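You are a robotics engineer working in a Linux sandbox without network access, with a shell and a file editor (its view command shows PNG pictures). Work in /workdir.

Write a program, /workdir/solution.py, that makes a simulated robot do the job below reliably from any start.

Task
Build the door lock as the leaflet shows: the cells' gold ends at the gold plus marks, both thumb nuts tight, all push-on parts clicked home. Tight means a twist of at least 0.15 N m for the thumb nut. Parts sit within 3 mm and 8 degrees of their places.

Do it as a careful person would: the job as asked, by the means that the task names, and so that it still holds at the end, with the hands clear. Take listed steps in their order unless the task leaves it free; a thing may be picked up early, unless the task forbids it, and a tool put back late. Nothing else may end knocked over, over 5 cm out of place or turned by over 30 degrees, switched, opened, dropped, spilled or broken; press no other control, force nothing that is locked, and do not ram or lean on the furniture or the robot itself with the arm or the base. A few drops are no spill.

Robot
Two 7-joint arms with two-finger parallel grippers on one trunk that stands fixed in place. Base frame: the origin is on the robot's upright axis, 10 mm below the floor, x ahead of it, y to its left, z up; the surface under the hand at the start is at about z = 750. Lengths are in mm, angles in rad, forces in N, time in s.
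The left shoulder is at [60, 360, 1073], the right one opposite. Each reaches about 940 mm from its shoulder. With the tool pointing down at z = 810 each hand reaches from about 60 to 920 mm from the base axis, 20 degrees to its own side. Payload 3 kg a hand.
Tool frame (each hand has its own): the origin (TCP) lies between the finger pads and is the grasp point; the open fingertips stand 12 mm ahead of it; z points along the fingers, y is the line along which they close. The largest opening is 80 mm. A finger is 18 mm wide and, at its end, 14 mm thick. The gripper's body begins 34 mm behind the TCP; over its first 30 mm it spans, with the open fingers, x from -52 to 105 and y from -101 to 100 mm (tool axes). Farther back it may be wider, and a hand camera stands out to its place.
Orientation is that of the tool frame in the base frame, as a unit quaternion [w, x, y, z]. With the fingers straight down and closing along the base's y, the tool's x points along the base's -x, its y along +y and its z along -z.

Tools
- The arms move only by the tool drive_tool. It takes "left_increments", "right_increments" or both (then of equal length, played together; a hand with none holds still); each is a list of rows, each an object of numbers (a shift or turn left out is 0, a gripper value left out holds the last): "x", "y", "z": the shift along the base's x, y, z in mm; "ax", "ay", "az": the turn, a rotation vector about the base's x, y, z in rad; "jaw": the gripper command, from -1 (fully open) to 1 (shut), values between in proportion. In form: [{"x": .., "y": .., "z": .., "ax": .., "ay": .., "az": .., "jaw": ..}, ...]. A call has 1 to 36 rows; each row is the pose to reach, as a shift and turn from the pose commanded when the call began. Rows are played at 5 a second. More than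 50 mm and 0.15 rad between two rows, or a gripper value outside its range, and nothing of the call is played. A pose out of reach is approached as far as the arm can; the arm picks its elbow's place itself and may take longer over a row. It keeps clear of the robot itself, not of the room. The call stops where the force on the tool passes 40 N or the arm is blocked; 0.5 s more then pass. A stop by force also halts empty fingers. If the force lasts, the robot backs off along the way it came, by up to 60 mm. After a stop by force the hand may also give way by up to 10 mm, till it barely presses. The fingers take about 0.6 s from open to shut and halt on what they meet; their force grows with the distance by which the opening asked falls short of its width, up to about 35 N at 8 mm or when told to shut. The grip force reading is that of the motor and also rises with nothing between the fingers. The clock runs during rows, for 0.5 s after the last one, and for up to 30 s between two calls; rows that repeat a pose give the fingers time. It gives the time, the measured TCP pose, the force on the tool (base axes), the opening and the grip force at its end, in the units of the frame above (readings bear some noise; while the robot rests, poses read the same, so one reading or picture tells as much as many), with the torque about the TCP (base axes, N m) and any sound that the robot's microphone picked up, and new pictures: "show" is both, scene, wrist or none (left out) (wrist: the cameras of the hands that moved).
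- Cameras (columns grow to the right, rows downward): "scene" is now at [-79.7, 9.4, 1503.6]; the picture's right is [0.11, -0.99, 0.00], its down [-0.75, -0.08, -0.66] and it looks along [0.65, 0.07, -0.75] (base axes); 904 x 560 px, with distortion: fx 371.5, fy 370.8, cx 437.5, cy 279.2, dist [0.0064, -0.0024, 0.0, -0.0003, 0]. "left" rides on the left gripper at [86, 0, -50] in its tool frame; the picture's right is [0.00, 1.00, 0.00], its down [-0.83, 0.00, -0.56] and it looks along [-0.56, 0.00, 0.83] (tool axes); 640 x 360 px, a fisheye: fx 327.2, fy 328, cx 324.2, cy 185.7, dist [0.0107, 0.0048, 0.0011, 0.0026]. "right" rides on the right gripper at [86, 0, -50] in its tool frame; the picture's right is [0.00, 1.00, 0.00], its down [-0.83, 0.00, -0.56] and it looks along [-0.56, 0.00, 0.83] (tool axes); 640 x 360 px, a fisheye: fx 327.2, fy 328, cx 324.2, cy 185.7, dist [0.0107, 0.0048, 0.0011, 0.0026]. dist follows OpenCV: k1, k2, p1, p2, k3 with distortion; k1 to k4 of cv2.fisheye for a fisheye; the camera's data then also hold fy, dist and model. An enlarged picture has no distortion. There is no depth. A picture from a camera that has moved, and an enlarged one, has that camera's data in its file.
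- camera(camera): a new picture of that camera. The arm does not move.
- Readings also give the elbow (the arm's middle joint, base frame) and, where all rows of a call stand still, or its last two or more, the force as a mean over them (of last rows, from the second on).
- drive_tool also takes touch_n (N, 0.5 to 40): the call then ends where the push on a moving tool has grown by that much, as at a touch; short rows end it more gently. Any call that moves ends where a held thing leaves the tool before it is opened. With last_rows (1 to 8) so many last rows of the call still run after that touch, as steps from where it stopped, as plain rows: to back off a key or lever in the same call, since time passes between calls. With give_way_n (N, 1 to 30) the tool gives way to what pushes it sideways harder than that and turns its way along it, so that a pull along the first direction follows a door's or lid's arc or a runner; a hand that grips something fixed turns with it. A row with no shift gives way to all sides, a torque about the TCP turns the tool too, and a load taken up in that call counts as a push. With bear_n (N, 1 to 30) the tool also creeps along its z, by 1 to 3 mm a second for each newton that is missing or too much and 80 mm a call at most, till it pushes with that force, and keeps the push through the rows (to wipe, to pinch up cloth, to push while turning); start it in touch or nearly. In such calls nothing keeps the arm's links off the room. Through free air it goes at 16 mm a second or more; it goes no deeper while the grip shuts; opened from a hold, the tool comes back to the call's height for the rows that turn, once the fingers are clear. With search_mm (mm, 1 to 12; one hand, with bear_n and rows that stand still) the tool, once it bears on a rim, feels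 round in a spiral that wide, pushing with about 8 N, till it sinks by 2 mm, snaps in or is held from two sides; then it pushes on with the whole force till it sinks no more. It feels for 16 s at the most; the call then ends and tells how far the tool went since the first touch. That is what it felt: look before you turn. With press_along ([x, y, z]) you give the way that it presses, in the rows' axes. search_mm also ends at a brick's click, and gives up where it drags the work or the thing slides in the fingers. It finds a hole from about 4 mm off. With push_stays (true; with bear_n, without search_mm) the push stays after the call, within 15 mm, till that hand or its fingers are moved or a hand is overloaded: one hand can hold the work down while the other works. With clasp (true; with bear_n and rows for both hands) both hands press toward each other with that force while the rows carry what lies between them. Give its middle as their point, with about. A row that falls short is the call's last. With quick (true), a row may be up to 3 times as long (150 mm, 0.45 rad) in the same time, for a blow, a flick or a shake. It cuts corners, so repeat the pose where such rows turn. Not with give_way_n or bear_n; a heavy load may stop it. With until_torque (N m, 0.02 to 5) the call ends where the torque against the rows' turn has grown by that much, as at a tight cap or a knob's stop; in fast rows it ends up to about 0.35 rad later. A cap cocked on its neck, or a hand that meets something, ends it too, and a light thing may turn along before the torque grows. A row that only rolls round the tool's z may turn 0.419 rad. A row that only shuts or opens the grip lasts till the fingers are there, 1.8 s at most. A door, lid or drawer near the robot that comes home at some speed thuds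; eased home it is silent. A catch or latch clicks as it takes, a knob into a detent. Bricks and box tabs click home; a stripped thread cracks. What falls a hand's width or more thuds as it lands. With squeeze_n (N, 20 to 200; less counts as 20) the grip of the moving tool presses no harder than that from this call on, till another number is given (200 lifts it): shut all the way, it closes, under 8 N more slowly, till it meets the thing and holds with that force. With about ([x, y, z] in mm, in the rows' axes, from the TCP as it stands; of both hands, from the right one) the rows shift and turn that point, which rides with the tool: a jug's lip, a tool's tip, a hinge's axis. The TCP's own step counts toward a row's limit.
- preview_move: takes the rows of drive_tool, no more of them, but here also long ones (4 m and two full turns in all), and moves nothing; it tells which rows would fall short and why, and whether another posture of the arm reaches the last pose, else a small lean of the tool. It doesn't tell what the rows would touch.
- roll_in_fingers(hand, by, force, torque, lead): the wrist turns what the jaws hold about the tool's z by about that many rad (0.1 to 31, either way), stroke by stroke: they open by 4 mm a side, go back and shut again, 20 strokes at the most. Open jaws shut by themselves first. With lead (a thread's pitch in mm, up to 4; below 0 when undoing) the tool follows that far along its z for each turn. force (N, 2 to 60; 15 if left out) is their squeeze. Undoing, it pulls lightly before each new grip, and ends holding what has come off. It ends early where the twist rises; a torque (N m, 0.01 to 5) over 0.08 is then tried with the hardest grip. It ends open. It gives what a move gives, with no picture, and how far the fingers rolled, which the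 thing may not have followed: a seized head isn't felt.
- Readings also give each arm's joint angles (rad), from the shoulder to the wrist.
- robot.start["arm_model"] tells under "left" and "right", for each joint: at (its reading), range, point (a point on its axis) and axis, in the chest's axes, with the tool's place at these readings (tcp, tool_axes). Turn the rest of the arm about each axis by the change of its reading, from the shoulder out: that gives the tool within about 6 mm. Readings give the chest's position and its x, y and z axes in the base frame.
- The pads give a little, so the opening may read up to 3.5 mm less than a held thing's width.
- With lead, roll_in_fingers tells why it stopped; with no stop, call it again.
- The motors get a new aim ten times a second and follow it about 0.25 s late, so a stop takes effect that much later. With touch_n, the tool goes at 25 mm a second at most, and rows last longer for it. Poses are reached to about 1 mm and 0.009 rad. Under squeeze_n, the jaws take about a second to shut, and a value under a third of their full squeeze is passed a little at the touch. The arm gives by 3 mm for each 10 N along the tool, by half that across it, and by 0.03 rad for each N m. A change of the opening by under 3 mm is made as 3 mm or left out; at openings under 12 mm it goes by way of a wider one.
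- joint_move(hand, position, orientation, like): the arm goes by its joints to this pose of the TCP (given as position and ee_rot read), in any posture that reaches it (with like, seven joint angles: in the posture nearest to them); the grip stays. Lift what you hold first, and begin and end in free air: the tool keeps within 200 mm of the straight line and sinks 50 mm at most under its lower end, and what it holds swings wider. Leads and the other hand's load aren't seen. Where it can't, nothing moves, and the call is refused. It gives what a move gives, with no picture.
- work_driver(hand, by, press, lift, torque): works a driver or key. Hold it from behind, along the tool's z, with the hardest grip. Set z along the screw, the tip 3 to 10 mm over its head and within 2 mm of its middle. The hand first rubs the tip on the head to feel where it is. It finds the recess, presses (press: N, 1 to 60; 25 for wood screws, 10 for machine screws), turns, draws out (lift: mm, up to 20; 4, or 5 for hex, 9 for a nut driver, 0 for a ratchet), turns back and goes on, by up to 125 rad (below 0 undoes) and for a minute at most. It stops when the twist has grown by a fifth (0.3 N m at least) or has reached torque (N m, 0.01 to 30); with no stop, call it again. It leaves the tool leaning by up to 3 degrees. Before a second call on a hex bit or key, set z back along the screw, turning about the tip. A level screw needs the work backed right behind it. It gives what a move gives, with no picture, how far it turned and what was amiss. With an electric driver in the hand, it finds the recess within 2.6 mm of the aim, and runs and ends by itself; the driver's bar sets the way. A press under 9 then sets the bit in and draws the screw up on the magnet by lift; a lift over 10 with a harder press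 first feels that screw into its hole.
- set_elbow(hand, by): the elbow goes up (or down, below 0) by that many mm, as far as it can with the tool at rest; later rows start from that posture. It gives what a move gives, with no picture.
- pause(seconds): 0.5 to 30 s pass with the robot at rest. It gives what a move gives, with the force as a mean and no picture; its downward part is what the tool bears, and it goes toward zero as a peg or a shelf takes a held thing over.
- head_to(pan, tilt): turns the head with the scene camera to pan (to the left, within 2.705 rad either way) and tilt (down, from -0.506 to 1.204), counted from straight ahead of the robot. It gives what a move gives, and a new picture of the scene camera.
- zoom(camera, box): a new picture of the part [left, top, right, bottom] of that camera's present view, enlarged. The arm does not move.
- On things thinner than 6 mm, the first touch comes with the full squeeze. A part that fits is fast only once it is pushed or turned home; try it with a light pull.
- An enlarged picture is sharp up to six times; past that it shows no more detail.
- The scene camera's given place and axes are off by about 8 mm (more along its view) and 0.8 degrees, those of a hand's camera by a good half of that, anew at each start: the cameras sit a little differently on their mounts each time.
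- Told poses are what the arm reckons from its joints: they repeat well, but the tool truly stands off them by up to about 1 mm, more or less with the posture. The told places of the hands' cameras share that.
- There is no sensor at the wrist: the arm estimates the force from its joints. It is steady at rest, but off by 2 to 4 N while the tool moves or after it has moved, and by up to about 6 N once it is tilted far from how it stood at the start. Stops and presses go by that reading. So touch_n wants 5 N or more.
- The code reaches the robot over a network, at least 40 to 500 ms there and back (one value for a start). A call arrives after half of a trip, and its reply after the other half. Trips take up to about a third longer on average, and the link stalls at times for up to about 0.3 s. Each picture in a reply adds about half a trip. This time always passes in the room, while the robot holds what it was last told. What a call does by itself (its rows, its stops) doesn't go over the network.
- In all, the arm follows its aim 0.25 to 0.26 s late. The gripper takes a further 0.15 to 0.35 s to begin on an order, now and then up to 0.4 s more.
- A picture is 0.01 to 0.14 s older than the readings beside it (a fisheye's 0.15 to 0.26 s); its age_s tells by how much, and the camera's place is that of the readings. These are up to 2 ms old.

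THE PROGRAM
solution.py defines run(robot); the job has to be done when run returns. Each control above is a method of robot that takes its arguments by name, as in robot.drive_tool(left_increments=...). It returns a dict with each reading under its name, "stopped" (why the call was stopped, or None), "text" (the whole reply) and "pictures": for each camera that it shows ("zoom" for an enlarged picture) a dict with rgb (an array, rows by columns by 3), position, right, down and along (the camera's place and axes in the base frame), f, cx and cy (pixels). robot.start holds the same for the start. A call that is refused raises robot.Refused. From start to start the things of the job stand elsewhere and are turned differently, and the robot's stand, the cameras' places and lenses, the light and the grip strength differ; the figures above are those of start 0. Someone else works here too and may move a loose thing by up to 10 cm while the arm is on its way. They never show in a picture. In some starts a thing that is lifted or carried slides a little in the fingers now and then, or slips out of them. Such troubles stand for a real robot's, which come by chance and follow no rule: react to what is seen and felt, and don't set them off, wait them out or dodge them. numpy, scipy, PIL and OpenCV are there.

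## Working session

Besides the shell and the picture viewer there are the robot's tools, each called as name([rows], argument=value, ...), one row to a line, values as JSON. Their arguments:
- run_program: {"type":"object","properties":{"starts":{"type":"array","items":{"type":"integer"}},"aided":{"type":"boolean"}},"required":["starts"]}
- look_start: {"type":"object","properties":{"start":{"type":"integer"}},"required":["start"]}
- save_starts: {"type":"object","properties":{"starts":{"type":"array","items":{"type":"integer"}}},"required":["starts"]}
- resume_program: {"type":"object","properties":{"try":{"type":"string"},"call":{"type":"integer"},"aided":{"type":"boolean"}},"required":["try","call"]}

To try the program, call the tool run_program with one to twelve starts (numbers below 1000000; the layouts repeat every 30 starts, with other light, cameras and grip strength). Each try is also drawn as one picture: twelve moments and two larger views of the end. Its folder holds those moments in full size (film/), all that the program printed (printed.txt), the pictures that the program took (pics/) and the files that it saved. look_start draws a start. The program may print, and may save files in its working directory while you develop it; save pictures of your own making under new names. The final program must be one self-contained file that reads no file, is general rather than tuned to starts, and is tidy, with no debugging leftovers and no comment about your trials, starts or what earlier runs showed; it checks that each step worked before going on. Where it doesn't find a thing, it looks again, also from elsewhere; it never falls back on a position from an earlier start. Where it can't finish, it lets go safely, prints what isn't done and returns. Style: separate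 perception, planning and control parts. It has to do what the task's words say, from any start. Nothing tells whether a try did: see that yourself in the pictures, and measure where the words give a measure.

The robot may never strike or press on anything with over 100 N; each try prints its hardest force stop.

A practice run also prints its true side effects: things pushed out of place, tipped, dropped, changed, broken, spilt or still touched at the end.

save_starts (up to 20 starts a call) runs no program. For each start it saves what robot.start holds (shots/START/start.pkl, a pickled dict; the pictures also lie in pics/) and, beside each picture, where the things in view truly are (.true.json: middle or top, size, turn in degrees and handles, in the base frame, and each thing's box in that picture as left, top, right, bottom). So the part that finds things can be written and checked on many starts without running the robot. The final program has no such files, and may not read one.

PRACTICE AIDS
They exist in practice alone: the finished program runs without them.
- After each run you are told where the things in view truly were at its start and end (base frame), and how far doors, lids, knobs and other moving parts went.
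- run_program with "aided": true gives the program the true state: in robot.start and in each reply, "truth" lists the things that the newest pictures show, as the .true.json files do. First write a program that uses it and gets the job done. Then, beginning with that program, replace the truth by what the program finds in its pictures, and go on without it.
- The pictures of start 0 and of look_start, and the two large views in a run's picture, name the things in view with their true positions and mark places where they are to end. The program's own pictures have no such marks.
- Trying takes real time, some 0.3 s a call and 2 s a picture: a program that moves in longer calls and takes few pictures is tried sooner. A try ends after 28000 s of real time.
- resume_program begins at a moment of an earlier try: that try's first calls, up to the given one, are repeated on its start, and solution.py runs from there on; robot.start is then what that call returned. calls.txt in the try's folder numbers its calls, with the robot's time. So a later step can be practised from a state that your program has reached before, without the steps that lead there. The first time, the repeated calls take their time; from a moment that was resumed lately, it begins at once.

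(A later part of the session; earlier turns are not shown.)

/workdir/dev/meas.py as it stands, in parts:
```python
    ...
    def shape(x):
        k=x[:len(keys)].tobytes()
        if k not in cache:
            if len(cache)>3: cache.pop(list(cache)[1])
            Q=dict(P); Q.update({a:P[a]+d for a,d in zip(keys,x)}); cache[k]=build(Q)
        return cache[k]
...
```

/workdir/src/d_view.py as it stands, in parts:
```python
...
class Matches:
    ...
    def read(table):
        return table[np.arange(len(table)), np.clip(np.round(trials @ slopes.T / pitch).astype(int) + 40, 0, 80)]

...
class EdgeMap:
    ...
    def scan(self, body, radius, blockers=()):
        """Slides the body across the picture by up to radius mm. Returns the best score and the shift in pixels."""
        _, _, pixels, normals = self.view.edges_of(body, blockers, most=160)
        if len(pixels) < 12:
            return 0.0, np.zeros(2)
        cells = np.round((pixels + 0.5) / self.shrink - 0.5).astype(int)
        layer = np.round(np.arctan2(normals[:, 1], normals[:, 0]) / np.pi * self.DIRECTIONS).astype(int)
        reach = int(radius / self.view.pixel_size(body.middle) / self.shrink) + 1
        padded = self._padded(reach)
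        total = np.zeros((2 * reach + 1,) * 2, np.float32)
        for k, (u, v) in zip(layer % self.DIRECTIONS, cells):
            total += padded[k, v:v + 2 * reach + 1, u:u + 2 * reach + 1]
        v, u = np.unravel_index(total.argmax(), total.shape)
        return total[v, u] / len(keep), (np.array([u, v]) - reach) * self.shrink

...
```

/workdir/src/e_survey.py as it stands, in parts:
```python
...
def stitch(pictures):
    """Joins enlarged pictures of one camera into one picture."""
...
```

```bash
cd /workdir && sed -i 's|total\[v, u\] / len(keep)|total[v, u] / len(pixels)|' src/d_view.py && cat dev/lib.py dev/c1.py dev/t_cal.py dev/t_survey.py dev/mk.sh; cat dev/x1.py
```

```text
import sys,pickle,copy,glob,json
exec(''.join(open(f).read() for f in sorted(glob.glob('/workdir/src/[a-y]_*.py'))))
np.set_printoptions(precision=3,suppress=True,linewidth=170)
_m=open('/workdir/dev/meas.py').read(); exec(_m[_m.index('def overlay'):])
import pickle,time
def run(robot):
    rig=Rig(robot); arms=[Arm(rig,n) for n in ('left','right')]; D=dict(tiles=[],truth=[],looks=[],lens={a.name:{k:v for k,v in a.lens.items() if k!='rgb'} for a in arms},mount={a.name:a.mount for a in arms})
    def look(a,pts,tag,margin=10):
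        v=a.look(pts,margin); D['looks'].append(dict(tag=tag,hand=a.name,pose=a.pose,width=a.width,joints=a.read('joint angles'),pic=dict(rgb=v.rgb,position=v.told[:3,3],right=v.told[:3,0],down=v.told[:3,1],along=v.told[:3,2],f=v.f,cx=v.centre[0],cy=v.centre[1])))
    try:
        for a in arms: a.glide(a.rest,opening=80)
        p=rig.move('head_to',pan=0,tilt=0.8)['pictures']['scene']; D['scene']=p
        f=p['f']; us=np.clip(p['cx']+f*np.linspace(-.94,.94,5),1,903); t=time.time()
        for i,j in product(range(4),range(2)):
            r=robot.zoom(camera='scene',box=[max(us[i]-3,0),p['cy']+(-.27+.3*j)*f-2,min(us[i+1]+3,904),p['cy']+(.03+.3*j)*f+2]); D['tiles'].append(r['pictures']['zoom']); D['truth'].append(r['truth'])
        T=[t for l in D['truth'] for t in (l['things'] if isinstance(l,dict) else l)]
        case=[t for t in T if t['name']=='door lock case'][0]; tab=case['foot_top_z'][0]
        body=Body(CASE.shape,flat_pose(*case['centre'][:2],tab,np.radians(case['yaw'])),1.0)
        sen=[t for t in T if 'sensor' in t['name']][0]; sp=np.array(sen['centre'])
        near=min(arms,key=lambda a:norm(a.reach.shoulder-sp))
        for a in arms:
            for s in (-1,1): look(a,apply(a.pose,list(product((-9,9),(s*38,s*58),(-6,12)))),'finger',25)
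            az=a.reach.azimuth(body.position)
            for tw,h in ((0,220),(0,120),(-1.6,120),(1.6,120)):
                if tw and body.position[0]>680: continue
                for lean in (0,.2,.4):
                    V=tool_pose(body.position,az+tw,-lean*direction(az+np.pi/2))@pose((0.675*(50+h)-86,0,-h))
                    if a.reach.allows(V):
                        a.glide(V); look(a,body.to_world(body.shape.edges[:,:3]),'case',5); break
            if a is near:
                az=a.reach.azimuth(sp); h=np.radians(sen['yaw']); h=az+wrap(h-az,np.pi); sb=Body(LYING_SENSOR.shape,flat_pose(*sp[:2],tab,h))
                for hh in (h,az+wrap(h+np.pi/2-az,np.pi)):
                    for lean in (0,.2,.4):
                        V=tool_pose(sp,hh,-lean*direction(az+np.pi/2))@pose((-10,0,-62))
                        if a.reach.allows(V) and sp[0]<800:
                            a.glide(shifted(V,Z*40),V); look(a,sb.corners,'sensor',20); break
            a.glide(shifted(a.aim,Z*30),a.rest)
    finally: pickle.dump(D,open('data.pkl','wb'))
exec(open('/workdir/dev/lib.py').read())
import time,os
ims=[]
for f in sys.argv[1:]:
    D=pickle.load(open(f+'/data.pkl','rb')); T=D['truth'][0][0]
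    if not os.path.exists(f+'/case.pkl'):
        b=Survey(View(stitch(D['tiles'])),740).find([CASE],(0.94,1,1.06))[0].body; pickle.dump((b.pose,b.scale),open(f+'/case.pkl','wb'))
    case=Body(CASE.shape,*pickle.load(open(f+'/case.pkl','rb')))
    print(f,T['centre'],T['foot_top_z'],T['yaw'],round(T['size'][0]/210,3)); out={}
    for h in ('left','right'):
        L=[l for l in D['looks'] if l['hand']==h]; t=time.time()
        fv=[View(l['pic']) for l in L if l['tag']=='finger']; fb=Body(fingers_shape(L[0]['width']),L[0]['pose'])
        cs=[(View(l['pic']),[Body(fingers_shape(80),l['pose'])]) for l in L if l['tag']=='case']
        if not cs: continue
        e,c=fit_mount(fv,fb,cs,case); out[h]=(e,c.pose,c.scale)
        print('  ',h,e[:3].round(1),(e[3:]*1e3).round(),'d',(c.position-[*T['centre'][:2],T['foot_top_z'][0]]).round(1),round(c.scale,4),fit_mount.shares,np.array(fit_mount.res),'post',np.abs(fit_mount.values[13:].reshape(-1,6)).max(0)*[1,1,1,1e3,1e3,1e3],round(time.time()-t))
        ims+=[overlay(View(l['pic'],e),fb) for l in L if l['tag']=='finger']
    pickle.dump(out,open(f+'/cal.pkl','wb'))
save(ims[:12],4,size=480)
exec(open('/workdir/dev/lib.py').read())
import time
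NAMES={'door lock case':CASE,'steel deadbolt':BOLT,'black spindle gear':BLACK_GEAR,'white drive gear':WHITE_GEAR,'yellow worm gear':YELLOW_GEAR,'green circuit board':BOARD,'gear cover':GEAR_COVER,'penlight cell':CELL,'small motor':MOTOR,'red heat sensor':LYING_SENSOR,'thumb nut':NUT,'bronze knob':KNOB,'green push button':BUTTON,'blue radio module':RELAY,'buzzer':BUZZER,'battery cover':CELL_COVER}
SMALL=[BOARD,BOLT,YELLOW_GEAR,WHITE_GEAR,BLACK_GEAR,LYING_SENSOR,SENSOR,MOTOR,NUT,NUT,BUTTON,KNOB,RELAY,BUZZER]+[CELL]*4
if __name__=='__main__':
  for f in sys.argv[1:]:
    D=pickle.load(open(f+'/data.pkl','rb')); t=time.time()
    S=Survey(View(stitch(D['tiles'])),740); t1=time.time()-t
    F=S.find([CASE],(0.94,1,1.06)); A=S.all; sc=F[0].body.scale; t2=time.time()-t
    for g in ([GEAR_COVER,CELL_COVER],SMALL): F+=S.find(g,(sc,)); A=A+S.all
    print(f,'scale',round(sc,3),'n',len(F),'t',round(t1,1),round(t2,1),round(time.time()-t,1),'leaflet',S.leaflet[0].corners[[0,2],:2].round().tolist(),'white',S.white)
    print('   low:',[(s.kind.name,round(float(s.support),2),round(float(s.colour),2)) for s in F if s.merit<1.35])
    print('   rej:',[(s.kind.name,round(float(s.support),2),round(float(s.colour),2),min(F,key=lambda q:norm(q.body.middle-s.body.middle)).kind.name) for s in A if s.merit>1.1 and not any(s is q for q in F)])
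    T=D['truth'][0]; off=F[0].body.middle-T[0]['centre']; bad=[]
    for th in T:
        k=NAMES.get(th['name']); c=[s for s in F if s.kind is k]
        if k is None: continue
        if not c: bad.append((k.name,'missing')); continue
        s=min(c,key=lambda s:norm(s.body.middle-off-th['centre'])); d=norm((s.body.middle-off-th['centre'])[:2])
        dy=np.degrees(wrap(yaw_of(s.body.pose)-np.radians(th['yaw']+(90 if k is CELL else 0)),k.symmetry)) if k.symmetry else 0
        if d>15 or abs(dy)>8: bad.append((k.name,round(d),round(dy)))
    print('   off',off.round(),'bad',bad)
#!/bin/bash
cd /workdir; cat src/a_head.py src/b_shape.py src/c_parts.py src/d_view.py dev/x1.py dev/$1.py > solution.py
import pickle
np.set_printoptions(precision=2,suppress=True,linewidth=170)
DOWN = np.diag([-1.0, 1.0, -1.0])
def tool_pose(position, yaw, lean=(0, 0, 0)):
    return pose(position, turn(lean) @ turn(Z * yaw) @ DOWN)
def heading(tool): return yaw_of(tool[:3,:3]@DOWN)
def lean_of(tool):
    return turn_vector(tool[:3,:3]@DOWN@turn(-Z*heading(tool)))
LOG=[]
class Rig:
    def __init__(s,robot): s.robot=robot; s.reading=robot.start; s.n=0
    def call(s,control,**a):
        r=getattr(s.robot,control)(**a); s.n+=1
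        if 'left_position' in r: s.reading=r
        ex=[l for l in r["text"].split("\n") if not l.startswith(("left","right","chest","head","clock"))]
        ex=[l for l in ex if not l.startswith(('truth','stopped in row'))]
        if control!='zoom' and ex: print('   #',s.n,control,' | '.join(ex)[:330])
        return r
MODEL=pickle.load(open('/workdir/shots/0/start.pkl','rb'))
class Arm:
    def __init__(s,rig,name):
        s.rig,s.name=rig,name; s.error=np.zeros(6)
        s.side=1 if name=='left' else -1
        s.shoulder=np.array([60,360*s.side,1073.]); s.mid=-0.785*s.side
        q=MODEL[name+"_ee_rot"]; T=pose(MODEL[name+"_position"],Rotation.from_quat([*q[1:],q[0]]).as_matrix())
        s.mount=inverse(T)@View(MODEL['pictures'][name]).told
    def read(s,k): return s.rig.reading[s.name+'_'+k]
    @property
    def pose(s):
        q=s.read("ee_rot"); return pose(s.read("position"),Rotation.from_quat([*q[1:],q[0]]).as_matrix())
    def twist(s,tool):
        d=tool[:2,3]-s.shoulder[:2]; az=np.arctan2(d[1],d[0])+s.mid
        return wrap(heading(tool)-az),az
    def drive(s,rows,opening=None,**k):
        rows=[dict(zip(("x","y","z","ax","ay","az"),map(float,r))) for r in rows]
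        if opening is not None:
            for r in rows: r['jaw']=float(np.clip(1-opening/40,-1,1))
        return s.rig.call('drive_tool',**{s.name+'_increments':rows},**k)
    def glide(s,target,opening=None,step=40,hold=1,**k):
        start=s.pose; y0,y1=sum(s.twist(start)),sum(s.twist(target)); l0,l1=lean_of(start),lean_of(target)
        n=int(max(norm(target[:3,3]-start[:3,3])/step,(abs(y1-y0)+norm(l1-l0))/0.14))+1
        P=[tool_pose(start[:3,3]+t*(target[:3,3]-start[:3,3]),y0+t*(y1-y0),l0+t*(l1-l0)) for t in np.arange(1,n+1)/n]
        for i in range(0,n,20):
            C=P[i:i+20]+[P[-1]]*(hold if i+20>=n else 0)
            r=s.drive([np.r_[p[:3,3]-start[:3,3],turn_vector(p[:3,:3]@start[:3,:3].T)] for p in C],opening,**k); start=C[-1]
            if r['stopped']: break
        return r
    def err(s,target):
        return np.r_[s.pose[:3,3]-target[:3,3],1000*turn_vector(s.pose[:3,:3]@target[:3,:3].T)]
    def travel(s,target,z,opening=None):
        p=s.pose
        if p[2,3]<z-3: s.glide(shifted(p,Z*(z-p[2,3])),step=25,hold=0)
        s.glide(shifted(target,Z*max(z-target[2,3],0)),opening)
    def fingers(s): return Body(fingers_shape(s.read('width')),s.pose)
    def look(s,points,tag='',pad=6):
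        v=apply(inverse(nudged(s.pose@s.mount,s.error)),points); n=np.linalg.norm(v[:,:2],axis=1,keepdims=True)
        px=(324.2,185.7)+327.2*np.arctan2(n,v[:,2:])*v[:,:2]/n
        lo,hi=px.min(0),px.max(0); h=np.clip((hi-lo).max()/2+pad,45,179); c=np.clip((lo+hi)/2,h,(640-h,360-h))
        p=s.rig.call('zoom',camera=s.name,box=[float(b) for b in np.r_[c-h,c+h]])['pictures']['zoom']
        LOG.append(dict(tag=tag,hand=s.name,pic=p,pose=s.pose,width=s.read('width'),error=s.error.copy()))
        return View(p,s.error)
    def state(s,tag): print(tag,s.rig.reading['clock'],s.pose[:3,3],s.read('ft_force'),s.read('moment'),s.read('width'),s.read('grasp_force'))
S=0.937; TAB=749.4
HINT=dict(bolt=(BOLT,708,407.4,1.321),board=(BOARD,525.1,429.2,.091),black=(BLACK_GEAR,806.5,175.7,0),white=(WHITE_GEAR,685.2,265.9,.082),yellow=(YELLOW_GEAR,789.4,269.2,.346),
 motor=(MOTOR,516.7,282.1,-2.035),sensor=(LYING_SENSOR,746.5,346.1,2.737),button=(BUTTON,701.5,-96.6,0),buzzer=(BUZZER,759.2,-364,0),knob=(KNOB,540.7,-398.6,0),nut=(NUT,523.8,-31.4,0),nut2=(NUT,404,-231,0),
 relay=(RELAY,581.8,-132.9,2.968),cover=(GEAR_COVER,787.9,-.4,-1.978),batcover=(CELL_COVER,808.6,-153.2,3.086))
SEAT=dict(board=(-12,36,7.6),bolt=(-75,36,FLOOR),yellow=(-3.55,-20.5,FLOOR),white=(-21.5,-2,FLOOR),black=(-58,-2,FLOOR),sensor=(-64.1,-42.2,FLOOR),motor=(-28,-40.75,FLOOR),
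 cover=(-42.5,0,RIM),nut=(6,8,COVER_TOP),nut2=(-90,-43,COVER_TOP),button=(-12,36,COVER_TOP-3.3),knob=(-58,-2,COVER_TOP),relay=(80.1,33,FLOOR),buzzer=(41.9,32.6,FLOOR),batcover=(63,0,RIM))
class W: pass
def setup(robot):
    w=W(); w.rig=Rig(robot); w.L=Arm(w.rig,'left'); w.R=Arm(w.rig,'right')
    C=pickle.load(open('/workdir/dev/cal1.pkl','rb')); w.L.error=C['left']; w.R.error=C['right']
    w.case=Body(CASE.shape,flat_pose(572.9,104.8,TAB,np.radians(-65.66)),S); w.inside={}
    return w
def seat(w,name,yaw=0): return w.case.pose@flat_pose(*(np.array(SEAT[name])*S),yaw)
def grip_in(kind,yaw,tips=None): return tool_pose((kind.hold[0]*S,kind.hold[1]*S,(kind.tips if tips is None else tips)*S+12),yaw)
LEVEL=(2,2,1,.002,.002,.03)
def pick(w,arm,name,gyaw,body=None,kind=None,lean=None):
    if body is None:
        kind,x,y,a=HINT[name]; body=Body(kind.shape,flat_pose(x,y,TAB,a),S)
    width=(kind.width if kind.symmetry==0 or abs(np.cos(gyaw))>.7 else kind.length)*S
    def target(body):
        T=body.pose@grip_in(kind,gyaw)
        if kind.symmetry==0: T=tool_pose(T[:3,3],np.arctan2(*(T[:2,3]-arm.shoulder[:2])[::-1]))
        if lean is not None: T=pose(T[:3,3]+Z*2,turn(lean)@T[:3,:3])
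        return T
    T=target(body); print(name,'twist',arm.twist(T))
    arm.travel(shifted(T,Z*55),TAB+85,width+24); arm.glide(shifted(T,Z*55),width+24,hold=2)
    v=arm.look(body.corners,name+' above',15); s1=(v,[arm.fingers()])
    body=search_level(v,[body],6,s1[1])[0][1]
    body,sup=fit_body([s1],body,LEVEL); T=target(body)
    arm.glide(T,step=20); e=arm.err(T)
    s2=(arm.look(body.corners,name+' at',10),[arm.fingers()])
    b2,sup2=fit_body([s1,s2],body,LEVEL); print(' found',body.position,round(sup,2),b2.position,round(sup2,2),'arm err',e)
    arm.drive([np.zeros(6)],0); arm.state(' shut')
    held=inverse(arm.pose)@b2.pose; hp=apply(held,np.array([*kind.hold,kind.tips])*S); held[1,3]-=hp[1]
    arm.glide(shifted(arm.pose,Z*(TAB+48-b2.position[2])),step=20)
    return kind,held
def in_hand(arm,kind,held,tag):
    b=Body(kind.shape,arm.pose@held,S); s=(arm.look(b.corners,tag+' held'),[arm.fingers()])
    b,sup=fit_body([s],b,(1,.3,.3,.01,.02,.02),frame=arm.pose)
    new=inverse(arm.pose)@b.pose; print(' held change',new[:3,3]-held[:3,3],turn_vector(new[:3,:3]@held[:3,:3].T)*1000,round(sup,2)); return new
def see_case(w,arm,around,extra=()):
    pts=around+np.array(list(product((-70,70),(-70,70),(0,))))
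    s=(arm.look(pts,'case'),[arm.fingers(),*extra,*w.inside.values()])
    c0=search_level(s[0],[w.case.at(w.case.pose@flat_pose(0,0,0,a)) for a in np.arange(-.03,.031,.01)],6,s[1],0.5)[0][1]
    c,sup=max((fit_body([s],c,(2,2,1,.003,.003,.01),(1,.6,.4,.3,.3)) for c in (w.case,c0)),key=lambda t:t[1]); print(' case change',c.position-w.case.position,turn_vector(c.pose[:3,:3]@w.case.pose[:3,:3].T)*1000,round(sup,2))
    move=c.pose@inverse(w.case.pose); w.case=c
    for k in w.inside: w.inside[k]=w.inside[k].at(move@w.inside[k].pose)
def place(w,arm,name,kind,held,tyaw=None,above=14,syaw=0,force=28,release=True):
    def target(held):
        P=seat(w,name,syaw)
        if kind.symmetry==0:
            T=P@inverse(held); P=P@flat_pose(0,0,0,yaw_of(w.case.pose)+tyaw-heading(T))
        return P@inverse(held)
    T=target(held); print(name,'place twist',arm.twist(T))
    top=max(TAB+48-seat(w,name)[2,3],30)
    arm.travel(shifted(T,Z*top),arm.pose[2,3])
    held=in_hand(arm,kind,held,name)
    see_case(w,arm,seat(w,name)[:3,3],[Body(kind.shape,arm.pose@held,S)])
    T=target(held); print(' lean',lean_of(T)*1000)
    arm.glide(shifted(T,Z*(above+5)),step=15)
    arm.glide(shifted(T,Z*above),step=15); print(' err',arm.err(shifted(T,Z*above)))
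    arm.drive([np.r_[0,0,-i,0,0,0] for i in np.arange(1,above+5,1.0)],touch_n=7); print(' touch err',arm.err(T))
    for f in ((12,20,force) if force else ()):
        arm.drive([np.zeros(6)]*6,bear_n=f); print(' bear',f,arm.err(T)[:3],arm.read('ft_force'))
    if not release: return T
    arm.drive([np.zeros(6)],arm.read('width')+6)
    arm.glide(shifted(T,Z*45),step=20)
    check(w,arm,name,kind,T@held)
def check(w,arm,name,kind,P):
    b=Body(kind.shape,P,S); b0=inverse(w.case.pose)@P
    see_case(w,arm,P[:3,3],[b]); b=b.at(w.case.pose@b0)
    s=(arm.look(b.corners,name+' seated',10),[arm.fingers(),w.case,*w.inside.values()])
    b,sup=fit_body([s],b,(2,2,2,.03,.03,.05)); r=inverse(w.case.pose)@b.pose
    print(' SEATED',name,r[:3,3]/S,'vs',SEAT.get(name),turn_vector(r),round(sup,2)); w.inside[name]=b
def finger_points(opening):
    pts=[]
    for z in (12,6,0,-8,-16,-26):
        out=14.2+0.27*(12-z); half=8.8+0.04*(12-z)
        for x in np.linspace(-half,half,7):
            for y in np.linspace(0,out,7): pts+= [(x,opening/2+y,z),(x,-opening/2-y,z)]
    return np.array(pts)
def clearance(T,opening,bodies):
    P=apply(T,finger_points(opening)); return min(b.distance(P) for b in bodies)
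def restore(w,run):
    c,ins=pickle.load(open(f'/workdir/runs/{run}/state.pkl','rb')); w.case=w.case.at(c)
    KN={k:v[0] for k,v in HINT.items()}; KN['sensor']=SENSOR
    for k,p in ins.items(): w.inside[k]=Body(KN.get(k,CELL).shape,p,S)
def done(w): pickle.dump(LOG,open('log.pkl','wb')); pickle.dump((w.case.pose,{k:b.pose for k,b in w.inside.items()}),open('state.pkl','wb'))
```

```bash
cd /workdir && cat dev/e9.py dev/e15.py dev/e16.py; (OMP_NUM_THREADS=1 python dev/t_cal.py runs/023_start? > /tmp/cal.txt 2>&1 &  OMP_NUM_THREADS=1 python dev/t_survey.py runs/023_start? > /tmp/sur.txt 2>&1; wait); cat /tmp/cal.txt; tail -30 /tmp/sur.txt
```

```text
def stand(w,L):
    kind=LYING_SENSOR; body=Body(kind.shape,flat_pose(450.6,418.8,TAB,0.15),S)
    k,h=pick(w,L,'sensor',0,body,kind)
    P=flat_pose(580,420,TAB,0.15-2.6); T=P@inverse(h); print('twist',L.twist(T))
    L.travel(shifted(T,Z*8),L.pose[2,3]); L.glide(shifted(T,Z*6),step=15)
    L.drive([np.r_[0,0,-i,0,0,0] for i in np.arange(1,10,1.0)],touch_n=6); print(L.err(T))
    L.drive([np.zeros(6)],30); L.glide(shifted(T,Z*55),step=20)
    body=Body(kind.shape,P,S); s=(L.look(body.corners,'lying',15),[L.fingers()])
    body=search_level(s[0],[body],6,s[1])[0][1]; body,sup=fit_body([s],body,LEVEL); print(body.position,yaw_of(body.pose),sup)
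    th,ph=np.radians(25),np.radians(54)
    R=turn(Y*th)@turn(Z*np.pi)@DOWN
    low=R@np.array([8.8,0,12.3]); G=pose(np.array([9.5,0,1.2])-low,R); print('grip',G[:3,3],R[:,2],R[:,0])
    T=body.pose@G
    L.glide(shifted(T,Z*40),30); L.glide(shifted(T,Z*6),step=15); L.glide(T,step=5,touch_n=6); L.state('tilted'); print(L.err(T),L.read('joint angles'))
    L.look(body.corners,'tilt',30); w.rig.call('zoom',camera='scene',box=[200,200,400,325])
    L.drive([np.zeros(6)],0); L.state('shut'); h=inverse(L.pose)@body.pose
    L.glide(shifted(L.pose,Z*40),step=20); h=in_hand(L,kind,h,'lying')
    U=flat_pose(580,420,TAB,yaw_of(body.pose))@pose((0,0,0),turn(-Y*(th+ph))); 
    U=shifted(U,Z*(TAB-apply(U,[-8.7*S,0,6*S])[2]+0.9))
    T=U@inverse(h); print('place',T[:3,3],lean_of(T),L.twist(T))
    L.glide(shifted(T,Z*40)); L.glide(shifted(T,Z*6),step=15); L.state('pre'); print(L.err(shifted(T,Z*6)),L.read('joint angles'))
    L.drive([np.r_[0,0,-i,0,0,0] for i in np.arange(1,10,1.0)],touch_n=6); print(L.err(T))
    w.rig.call('zoom',camera='scene',box=[200,200,400,325]); L.look(apply(U,kind.shape.corners*S),'standing',30)
    L.drive([np.zeros(6)],L.read('width')+5); L.drive([np.zeros(6)],30); L.look(apply(U,kind.shape.corners*S),'standing',30)
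    L.glide(shifted(T,Z*50),step=15)
    p=apply(U,[-8.7*S,0,6*S]); return Body(SENSOR.shape,flat_pose(p[0],p[1],TAB),S)
def run(robot):
    w=setup(robot); L,R=w.L,w.R; restore(w,'012_start0'); del w.inside['sensor']
    try:
        b=stand(w,L)
        k,h=pick(w,L,'sensor',0,b,SENSOR); place(w,L,'sensor',k,h,tyaw=np.radians(10),above=7)

    finally: done(w)
def nut_z(w,L,b):
    s=(L.look(b.corners,'nut',10),[L.fingers()])
    c=[fit_body([s],b.at(shifted(b.pose,Z*dz)),(1,1,2,.01,.01,.001)) for dz in (-1,0)]
    b,sup=max(c,key=lambda t:t[1]); print('nut at',w.case.to_own(b.position),round(sup,2)); return b
def screw(w,L,b,n):
    for k in range(n):
        az=L.twist(L.pose)[1]
        T=tool_pose(b.position+Z*14.8,az+2.3); L.glide(T,30); b=nut_z(w,L,b); T=tool_pose(b.position+Z*14.8,az+2.3); L.glide(T,hold=0)
        L.drive([np.zeros(6)],0)
        r=L.drive([np.r_[0,0,-a*.75/6.28,0,0,-a] for a in np.arange(1,13)*.385],until_torque=0.35); print(L.read('ft_force'),L.read('moment')[2],L.twist(L.pose)[0])
        L.drive([np.zeros(6)],30)
def run(robot):
    w=setup(robot); L,R=w.L,w.R; restore(w,'014_start0')
    L.drive([np.zeros(6)])
    try:
        screw(w,L,Body(NUT.shape,flat_pose(579,102.3,777.7),S),1)
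        L.glide(shifted(L.pose,Z*60)); L.glide(tool_pose((420,500,1120),0))
        R.glide(tool_pose((600,-150,900),0))
        k,h=pick(w,R,'button',0); place(w,R,'button',k,h,tyaw=np.radians(120),above=6)
        k,h=pick(w,R,'knob',0); place(w,R,'knob',k,h,tyaw=np.radians(110),above=15)
        k,h=pick(w,R,'relay',-np.pi/2); place(w,R,'relay',k,h,syaw=np.pi,above=8)
        k,h=pick(w,R,'buzzer',0); place(w,R,'buzzer',k,h,tyaw=np.radians(172),above=7)
    finally: done(w)
def push(w,arm,point,yaw,forces=(12,20,28)):
    T=tool_pose(point+Z*12,yaw); print('push twist',arm.twist(T))
    arm.travel(shifted(T,Z*20),TAB+70,0); arm.glide(shifted(T,Z*8),step=15)
    arm.drive([np.r_[0,0,-i,0,0,0] for i in np.arange(1,14,1.0)],touch_n=7); print(' push touch',arm.err(T))
    for f in forces:
        arm.drive([np.zeros(6)]*6,bear_n=f); print(' bear',f,arm.err(T)[:3],arm.read('ft_force'))
    arm.glide(shifted(T,Z*45),step=20)
def run(robot):
    w=setup(robot); L,R=w.L,w.R; restore(w,'019_start0')
    R.drive([np.zeros(6)])
    try:
        b=w.inside.pop('relay'); push(w,R,b.to_world([0,0,17.4]),heading(R.pose)); check(w,R,'relay',RELAY,b.pose)
        for i,(x,y) in enumerate([(678,-182),(677,-214),(676,-246),(675,-278)]):
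            n=f'cell{i}'; SEAT[n]=(CELL_ROWS[i],CELL_MIDDLE,FLOOR+0.0)
            syaw=np.pi/2 if i%2==0 else -np.pi/2
            body=Body(CELL.shape,flat_pose(x,y,TAB+3.5,-0.03),S)
            k,h=pick(w,R,n,np.pi/2,body,CELL)
            T=place(w,R,n,k,h,syaw=syaw,above=14,force=0,release=False)
            R.look(w.case.to_world([[20,-60,0],[100,10,0]]),n+' down',10)
            print(' clearance',clearance(R.pose,R.read('width'),[w.case]))
            R.drive([np.zeros(6)],R.read('width')+6)
            R.glide(shifted(T,Z*45),step=20); check(w,R,n,k,T@h)
            b=w.inside.pop(n); push(w,R,b.to_world([0,0,14.16]),heading(R.pose)); check(w,R,n,k,T@h)
        k,h=pick(w,R,'batcover',np.pi); place(w,R,'batcover',k,h,syaw=np.pi,above=12)
    finally: done(w)
runs/023_start0 [573.0, 105.0, 768.0] [749.0, 787.0] -66.0 0.938
   left [-0.5 -1.3 -0.4] [1. 1. 0.] d [-0.   0.4  0. ] 0.9397 [1.0, 1.0, 0.78, 0.71, 0.77, 0.82] [0.05 0.04] post [0.134 0.277 0.284 2.231 1.055 2.221] 2
   right [ 0.5 -2.2 -9.4] [ 1.  3. -0.] d [ 0.5 -0.1  2.1] 0.9353 [1.0, 1.0, 0.79, 0.84, 0.83, 0.8] [0.02 0.05] post [0.286 0.336 0.317 1.218 0.657 0.969] 2
runs/023_start1 [714.0, -107.0, 755.0] [736.0, 774.0] -4.0 0.962
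   left [-3.4  0.9  8.2] [-3.  2. -0.] d [-1.  -0.4  0.4] 0.9587 [1.0, 1.0, 0.78, 0.81] [0.05 0.01] post [0.078 0.087 0.02  0.662 0.621 0.235] 1
   right [1.1 1.4 0.2] [ 6.  5. -1.] d [-0.5 -0.3  0.2] 0.9607 [0.91, 1.0, 0.76, 0.82] [0.04 0.05] post [0.103 0.17  0.014 0.36  0.795 0.394] 1
runs/023_start2 [731.0, 100.0, 762.0] [742.0, 783.0] -84.0 1.019
   left [ 1.8  1.1 -7.6] [-1. 13.  4.] d [0.8 0.2 0.7] 1.0197 [1.0, 0.89, 0.73, 0.78] [0.06 0.03] post [0.226 0.111 0.041 0.635 1.555 1.059] 1
   right [-0.5 -0.1  3.6] [-2.  3.  4.] d [0.4 0.7 0.5] 1.0188 [1.0, 1.0, 0.77, 0.84] [0.02 0.05] post [0.066 0.181 0.04  0.784 0.321 0.338] 1
runs/023_start3 [639.0, 54.0, 761.0] [741.0, 781.0] -170.0 1.024
   left [ 0.7  2.9 -5.6] [ -1. -11.   1.] d [-0.   0.   0.3] 1.0221 [1.0, 1.0, 0.79, 0.77, 0.82, 0.8] [0.04 0.03] post [0.644 0.43  0.324 3.513 3.314 2.08 ] 2
   right [-3.6  0.1  0.4] [2. 0. 3.] d [-0.7 -0.6  0.8] 1.0201 [0.98, 1.0, 0.75, 0.82, 0.81, 0.83] [0.03 0.05] post [0.098 0.219 0.323 1.852 3.956 0.959] 2
runs/023_start4 [603.0, -144.0, 751.0] [730.0, 772.0] -11.0 1.033
   left [ 0.4  6.  -3.5] [-3.  3. -3.] d [-1.2 -1.   1.2] 1.0308 [0.98, 1.0, 0.83, 0.84, 0.82, 0.78] [0.05 0.03] post [0.389 0.511 0.779 4.35  5.949 3.087] 2
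   right [ 4.1 -1.4 -0.3] [-0.  2. -4.] d [-0.5 -0.4  1.6] 1.0283 [1.0, 0.98, 0.7, 0.75, 0.74, 0.73] [0.04 0.03] post [0.193 0.249 0.273 2.624 4.5   3.665] 2
runs/023_start5 [755.0, -8.0, 770.0] [750.0, 791.0] -1.0 1.038
   left [ 4.  -0.6  4. ] [-2.  2.  4.] d [ 0.8 -0.5  0.7] 1.0384 [1.0, 1.0, 0.69, 0.72] [0.04 0.04] post [0.051 0.385 0.03  0.132 0.415 0.286] 1
   right [-0.  -2.2 10.8] [-11.  -8.  -3.] d [ 0.4 -0.1 -0.8] 1.0423 [1.0, 0.88, 0.71, 0.75] [0.04 0.06] post [0.304 0.128 0.019 0.697 0.842 1.026] 1
runs/023_start6 [781.0, 172.0, 756.0] [735.0, 777.0] 163.0 1.052
   left [4.6 3.4 4.4] [-5.  7. -2.] d [1.1 0.3 0.8] 1.0538 [1.0, 1.0, 0.69, 0.69] [0.06 0.03] post [0.059 0.157 0.014 0.268 0.562 0.638] 1
   right [-0.7  1.9 -4.2] [-2. -4. -6.] d [0.5 0.3 1.5] 1.0532 [1.0, 1.0, 0.74, 0.74] [0.04 0.05] post [0.104 0.163 0.079 0.74  1.28  0.986] 1
runs/023_start7 [735.0, 182.0, 756.0] [735.0, 777.0] 6.0 1.052
   left [ 0.6 -1.6  5.9] [-10.   3.   1.] d [0.9 0.7 0.1] 1.0559 [1.0, 1.0, 0.8, 0.78] [0.07 0.03] post [0.372 0.442 0.026 0.7   0.856 1.254] 1
   right [-0.4 -3.4  1.8] [ 2.  1. -3.] d [0.6 1.  0.7] 1.0556 [1.0, 1.0, 0.73, 0.71] [0.04 0.05] post [0.327 0.273 0.153 0.551 0.439 0.946] 1
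runs/023_start8 [688.0, 147.0, 754.0] [733.0, 776.0] -4.0 1.076
   left [-1.  2. -2.] [-3.  2. -5.] d [ 0.8 -0.1 -0.3] 1.0763 [0.89, 1.0, 0.77, 0.76] [0.05 0.02] post [0.116 0.374 0.1   0.429 1.005 0.588] 1
   right [ 0.5 -5.3  0.1] [-1. -3. -3.] d [ 0.7  0.5 -0.8] 1.0795 [1.0, 0.75, 0.73, 0.76] [0.03 0.06] post [0.268 0.175 0.105 0.725 0.41  0.723] 1
runs/023_start9 [443.0, -41.0, 764.0] [744.0, 784.0] -141.0 1.0
   left [-1.5  0.5  7.6] [-1.  1. -2.] d [-0.6  0.3  1.7] 0.9943 [0.98, 1.0, 0.72, 0.7, 0.77, 0.72] [0.04 0.02] post [0.214 0.36  0.257 1.462 2.075 1.03 ] 2
   right [-1.1  2.  -9.7] [1. 4. 2.] d [-0.4  0.4  1.4] 0.994 [1.0, 1.0, 0.79, 0.76, 0.76, 0.82] [0.01 0.05] post [0.24  0.263 0.088 1.151 1.298 2.05 ] 2
   rej: [('battery cover', 0.62, 0.93, 'gear cover'), ('sensor', 0.45, 1.0, 'lying sensor'), ('sensor', 0.41, 1.0, 'motor'), ('thumb nut', 0.43, 1.0, 'deadbolt'), ('thumb nut', 0.58, 1.0, 'white gear'), ('thumb nut', 0.52, 1.0, 'motor'), ('button', 0.62, 0.83, 'cell')]
   off [21.  9. -2.] bad []
runs/023_start3 scale 1.012 n 20 t 0.3 5.2 9.0 leaflet [[966.0, -140.0], [914.0, 282.0]] white [238. 211. 187.]
   low: []
   rej: [('battery cover', 0.64, 0.93, 'gear cover'), ('thumb nut', 0.58, 1.0, 'white gear'), ('thumb nut', 0.64, 0.67, 'case'), ('thumb nut', 0.49, 1.0, 'case'), ('button', 0.57, 0.83, 'circuit board')]
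   off [-9. -8. -2.] bad []
runs/023_start4 scale 1.007 n 20 t 0.3 5.4 10.2 leaflet [[798.0, -436.0], [896.0, -10.0]] white [250. 235. 226.]
   low: []
   rej: [('gear cover', 0.4, 1.0, 'battery cover'), ('battery cover', 0.57, 1.0, 'gear cover'), ('sensor', 0.48, 1.0, 'lying sensor'), ('thumb nut', 0.57, 1.0, 'white gear'), ('thumb nut', 0.43, 1.0, 'motor')]
   off [-12. -10.   8.] bad [('black gear', 17, 0)]
runs/023_start5 scale 1.043 n 20 t 0.3 5.4 8.9 leaflet [[954.0, -178.0], [954.0, 262.0]] white [204. 202. 211.]
   low: []
   rej: [('battery cover', 0.63, 1.0, 'gear cover'), ('sensor', 0.41, 1.0, 'lying sensor'), ('thumb nut', 0.42, 1.0, 'black gear'), ('thumb nut', 0.47, 1.0, 'deadbolt'), ('thumb nut', 0.54, 1.0, 'white gear'), ('thumb nut', 0.55, 0.83, 'motor')]
   off [ 16.  -6. -10.] bad []
runs/023_start6 scale 1.049 n 20 t 0.3 5.4 8.6 leaflet [[990.0, -98.0], [932.0, 308.0]] white [240. 221. 226.]
   low: [('motor', 0.63, 1.0)]
   rej: [('battery cover', 0.54, 1.0, 'gear cover'), ('lying sensor', 0.7, 0.83, 'motor'), ('thumb nut', 0.57, 1.0, 'white gear'), ('thumb nut', 0.82, 1.0, 'thumb nut')]
   off [-1.  5.  4.] bad []
runs/023_start7 scale 1.065 n 20 t 0.3 5.4 8.7 leaflet [[919.0, -77.0], [919.0, 355.0]] white [238. 227. 232.]
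   low: []
   rej: [('battery cover', 0.65, 1.0, 'gear cover'), ('thumb nut', 0.49, 1.0, 'white gear'), ('thumb nut', 0.51, 1.0, 'case'), ('thumb nut', 0.43, 1.0, 'battery cover'), ('button', 0.6, 1.0, 'cell')]
   off [19. -5.  4.] bad []
runs/023_start8 scale 1.043 n 20 t 0.3 5.4 8.7 leaflet [[847.0, -116.0], [891.0, 287.0]] white [247. 233. 210.]
   low: []
   rej: [('battery cover', 0.66, 0.93, 'gear cover'), ('lying sensor', 0.6, 0.83, 'motor'), ('thumb nut', 0.45, 1.0, 'deadbolt'), ('thumb nut', 0.6, 1.0, 'white gear'), ('thumb nut', 0.44, 1.0, 'button')]
   off [-16.  -9.   6.] bad []
runs/023_start9 scale 0.99 n 20 t 0.3 5.9 10.0 leaflet [[909.0, -209.0], [833.0, 238.0]] white [236. 207. 206.]
   low: [('motor', 0.73, 0.67)]
   rej: [('battery cover', 0.71, 1.0, 'gear cover'), ('thumb nut', 0.51, 1.0, 'white gear'), ('thumb nut', 0.41, 1.0, 'case'), ('thumb nut', 0.42, 1.0, 'deadbolt')]
   off [-15.  -4.  -5.] bad []
```

```bash
cd /workdir && cat dev/mont.py && sed -n '/def overlay/,$p' dev/meas.py && cat > /tmp/v.py <<'E'
exec(open('/workdir/dev/lib.py').read())
ims=[]
for s in (0,4,6,9):
    D=pickle.load(open(f'/workdir/runs/023_start{s}/data.pkl','rb')); p=stitch(D['tiles']); print(p['rgb'].shape)
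    im=p['rgb'][:,300:-300]; ims.append(cv2.resize(im,None,fx=0.6,fy=0.6,interpolation=cv2.INTER_AREA))
w=min(i.shape[1] for i in ims)
cv2.imwrite('/tmp/a.png',np.vstack([i[:,:w] for i in ims[:2]])[...,::-1]);cv2.imwrite('/tmp/b.png',np.vstack([i[:,:w] for i in ims[2:]])[...,::-1])
E
python /tmp/v.py; ls shots/1 shots/1/pics; cat shots/1/pics/*scene.true.json | head -c 1500
```

```text
import sys
from PIL import Image, ImageDraw
def mont(files,cols,size=None,out='/tmp/m.png'):
    ims=[Image.open(f).convert('RGB') for f in files]
    if size: ims=[im.resize((size,int(im.height*size/im.width)),Image.LANCZOS) for im in ims]
    w=max(i.width for i in ims);h=max(i.height for i in ims)
    W=Image.new('RGB',(w*cols,h*((len(ims)+cols-1)//cols)))
    for i,im in enumerate(ims):
        ImageDraw.Draw(im).text((3,3),files[i].split('/')[-1],fill=(255,255,0))
        W.paste(im,(w*(i%cols),h*(i//cols)))
    W.save(out)
if __name__=='__main__':
    mont(sys.argv[4:],int(sys.argv[2]),int(sys.argv[3]),sys.argv[1])
def overlay(view,body,blockers=(),reach=0.3,up=1):
    im=cv2.resize(view.rgb,None,fx=up,fy=up,interpolation=cv2.INTER_CUBIC).copy()
    m=match_edges(view,body,reach,blockers); px=view.project(body.to_world(m.own)); ms=m.misses(body)
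    for p,w,e,s in zip(px,m.weights,ms,m.pixel_size):
        c=(0,255,0) if w>0.1 and abs(e)<max(0.3,1.2*s) else (255,0,255)
        cv2.circle(im,tuple(np.round(((p+0.5)*up-0.5)*16).astype(int)),14,c,-1,cv2.LINE_AA,4)
    return im
def save(ims,cols,out='/tmp/a.png',size=None):
    if size: ims=[cv2.resize(i,(size,int(size*i.shape[0]/i.shape[1])),interpolation=cv2.INTER_AREA) for i in ims]
    h=max(i.shape[0] for i in ims); w=max(i.shape[1] for i in ims)
    W=np.zeros((h*((len(ims)+cols-1)//cols),w*cols,3),np.uint8)
    for k,i in enumerate(ims): W[h*(k//cols):h*(k//cols)+i.shape[0],w*(k%cols):w*(k%cols)+i.shape[1]]=i
    cv2.imwrite(out,W[...,::-1])
def refine(build,P,views,bodies,free=None,reaches=(1,0.7,0.5,0.4,0.3,0.3),pspread=1.5,groups=None,gs=(0.6,0.6,0.4,.002,.002,.004),blockers=None):
    """P: dict of params; bodies: one per view; groups: views sharing one pose change"""
    keys=free or list(P); groups=groups or list(range(len(views))); G=max(groups)+1
    blockers=blockers or [()]*len(views)
    x=np.zeros(len(keys)+6*G); spreads=np.r_[[pspread]*len(keys),np.tile(gs,G)]
    cache={}
    def shape(x):
        k=x[:len(keys)].tobytes()
        if k not in cache:
            if len(cache)>3: cache.pop(list(cache)[1])
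            Q=dict(P); Q.update({a:P[a]+d for a,d in zip(keys,x)}); cache[k]=build(Q)
        return cache[k]
    def bods(x): return [Body(shape(x),nudged(b.pose,x[len(keys)+6*g:][:6]),b.scale) for b,g in zip(bodies,groups)]
    for reach in reaches:
        cache.clear()
        M=[match_edges(v,b,reach,k) for v,b,k in zip(views,bods(x),blockers)]
        n0=len(shape(x).edges); base=None
        def f(x):
            nonlocal base
            B=bods(x)
            if len(B[0].shape.edges)!=n0: return base
            out=[]
            for m,b in zip(M,B):
                m2=copy.copy(m); m2.own=b.shape.outline(b.to_own(m.view.eye))[0][m.rows]; out.append(m2.misses(b))
            out=np.concatenate(out)
            if base is None: base=out
            else: out=np.where(np.abs(out-base)>0.05,base,out)
            return out
        x=robust_step(f,np.concatenate([m.weights for m in M]),reach,x,spreads)
    Q=dict(P); Q.update({a:P[a]+d for a,d in zip(keys,x)})
    return Q,bods(x),x[len(keys):].reshape(-1,6)
def show(Q): print(', '.join(f'{k}={v:.2f}' for k,v in Q.items()))
(1110, 3458, 3)
(1108, 3450, 3)
(1111, 3463, 3)
(1113, 3460, 3)
shots/1:
pics
start.pkl

shots/1/pics:
000_left.json
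000_left.png
000_left.true.json
000_right.json
000_right.png
000_right.true.json
000_scene.json
000_scene.png
000_scene.true.json
{"time_s": 0.0, "things": [{"name": "door lock case", "centre": [714.0, -107.0, 755.0], "size": [202.0, 111.0, 38.0], "yaw": -4.0, "tilt": 0, "foot_top_z": [736.0, 774.0], "box": [398, 228, 441, 282]}, {"name": "steel deadbolt", "centre": [578.0, 33.0, 745.0], "size": [67.0, 22.0, 19.0], "yaw": -177.0, "tilt": 0, "foot_top_z": [736.0, 755.0], "box": [369, 284, 380, 306]}, {"name": "black spindle gear", "centre": [453.0, -82.0, 754.0], "size": [41.0, 41.0, 36.0], "yaw": -76.0, "tilt": 0, "foot_top_z": [736.0, 772.0], "box": [416, 318, 433, 335]}, {"name": "white drive gear", "centre": [792.0, 28.0, 745.0], "size": [28.0, 28.0, 18.0], "yaw": 83.0, "tilt": 0, "foot_top_z": [736.0, 754.0], "box": [366, 238, 376, 247]}, {"name": "yellow worm gear", "centre": [689.0, 357.0, 745.0], "size": [20.0, 20.0, 18.0], "yaw": -34.0, "tilt": 0, "foot_top_z": [736.0, 754.0], "box": [249, 277, 259, 286]}, {"name": "green circuit board", "centre": [736.0, 282.0, 742.0], "size": [48.0, 27.0, 12.0], "yaw": -145.0, "tilt": 0, "foot_top_z": [736.0, 748.0], "box": [275, 261, 292, 274]}, {"name": "gear cover", "centre": [850.0, 166.0, 748.0], "size": [120.0, 111.0, 24.0], "yaw": 13.0, "tilt": 0, "foot_top_z": [736.0, 760.0], "box": [303, 217, 347, 254]}, {"name": "penlight cell", "centre": [641.0, -210.0, 747.0], "size": [14.0, 49.0, 14.0], "yaw": -91.0, "tilt": 11, "foot_top_z": [739.0, 755.0], "box": [454, 259, 461, 273]}, {"name": "penlight cell", "centre": [641.0, -244.0, 747.0], "size": [14.0, 49
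```

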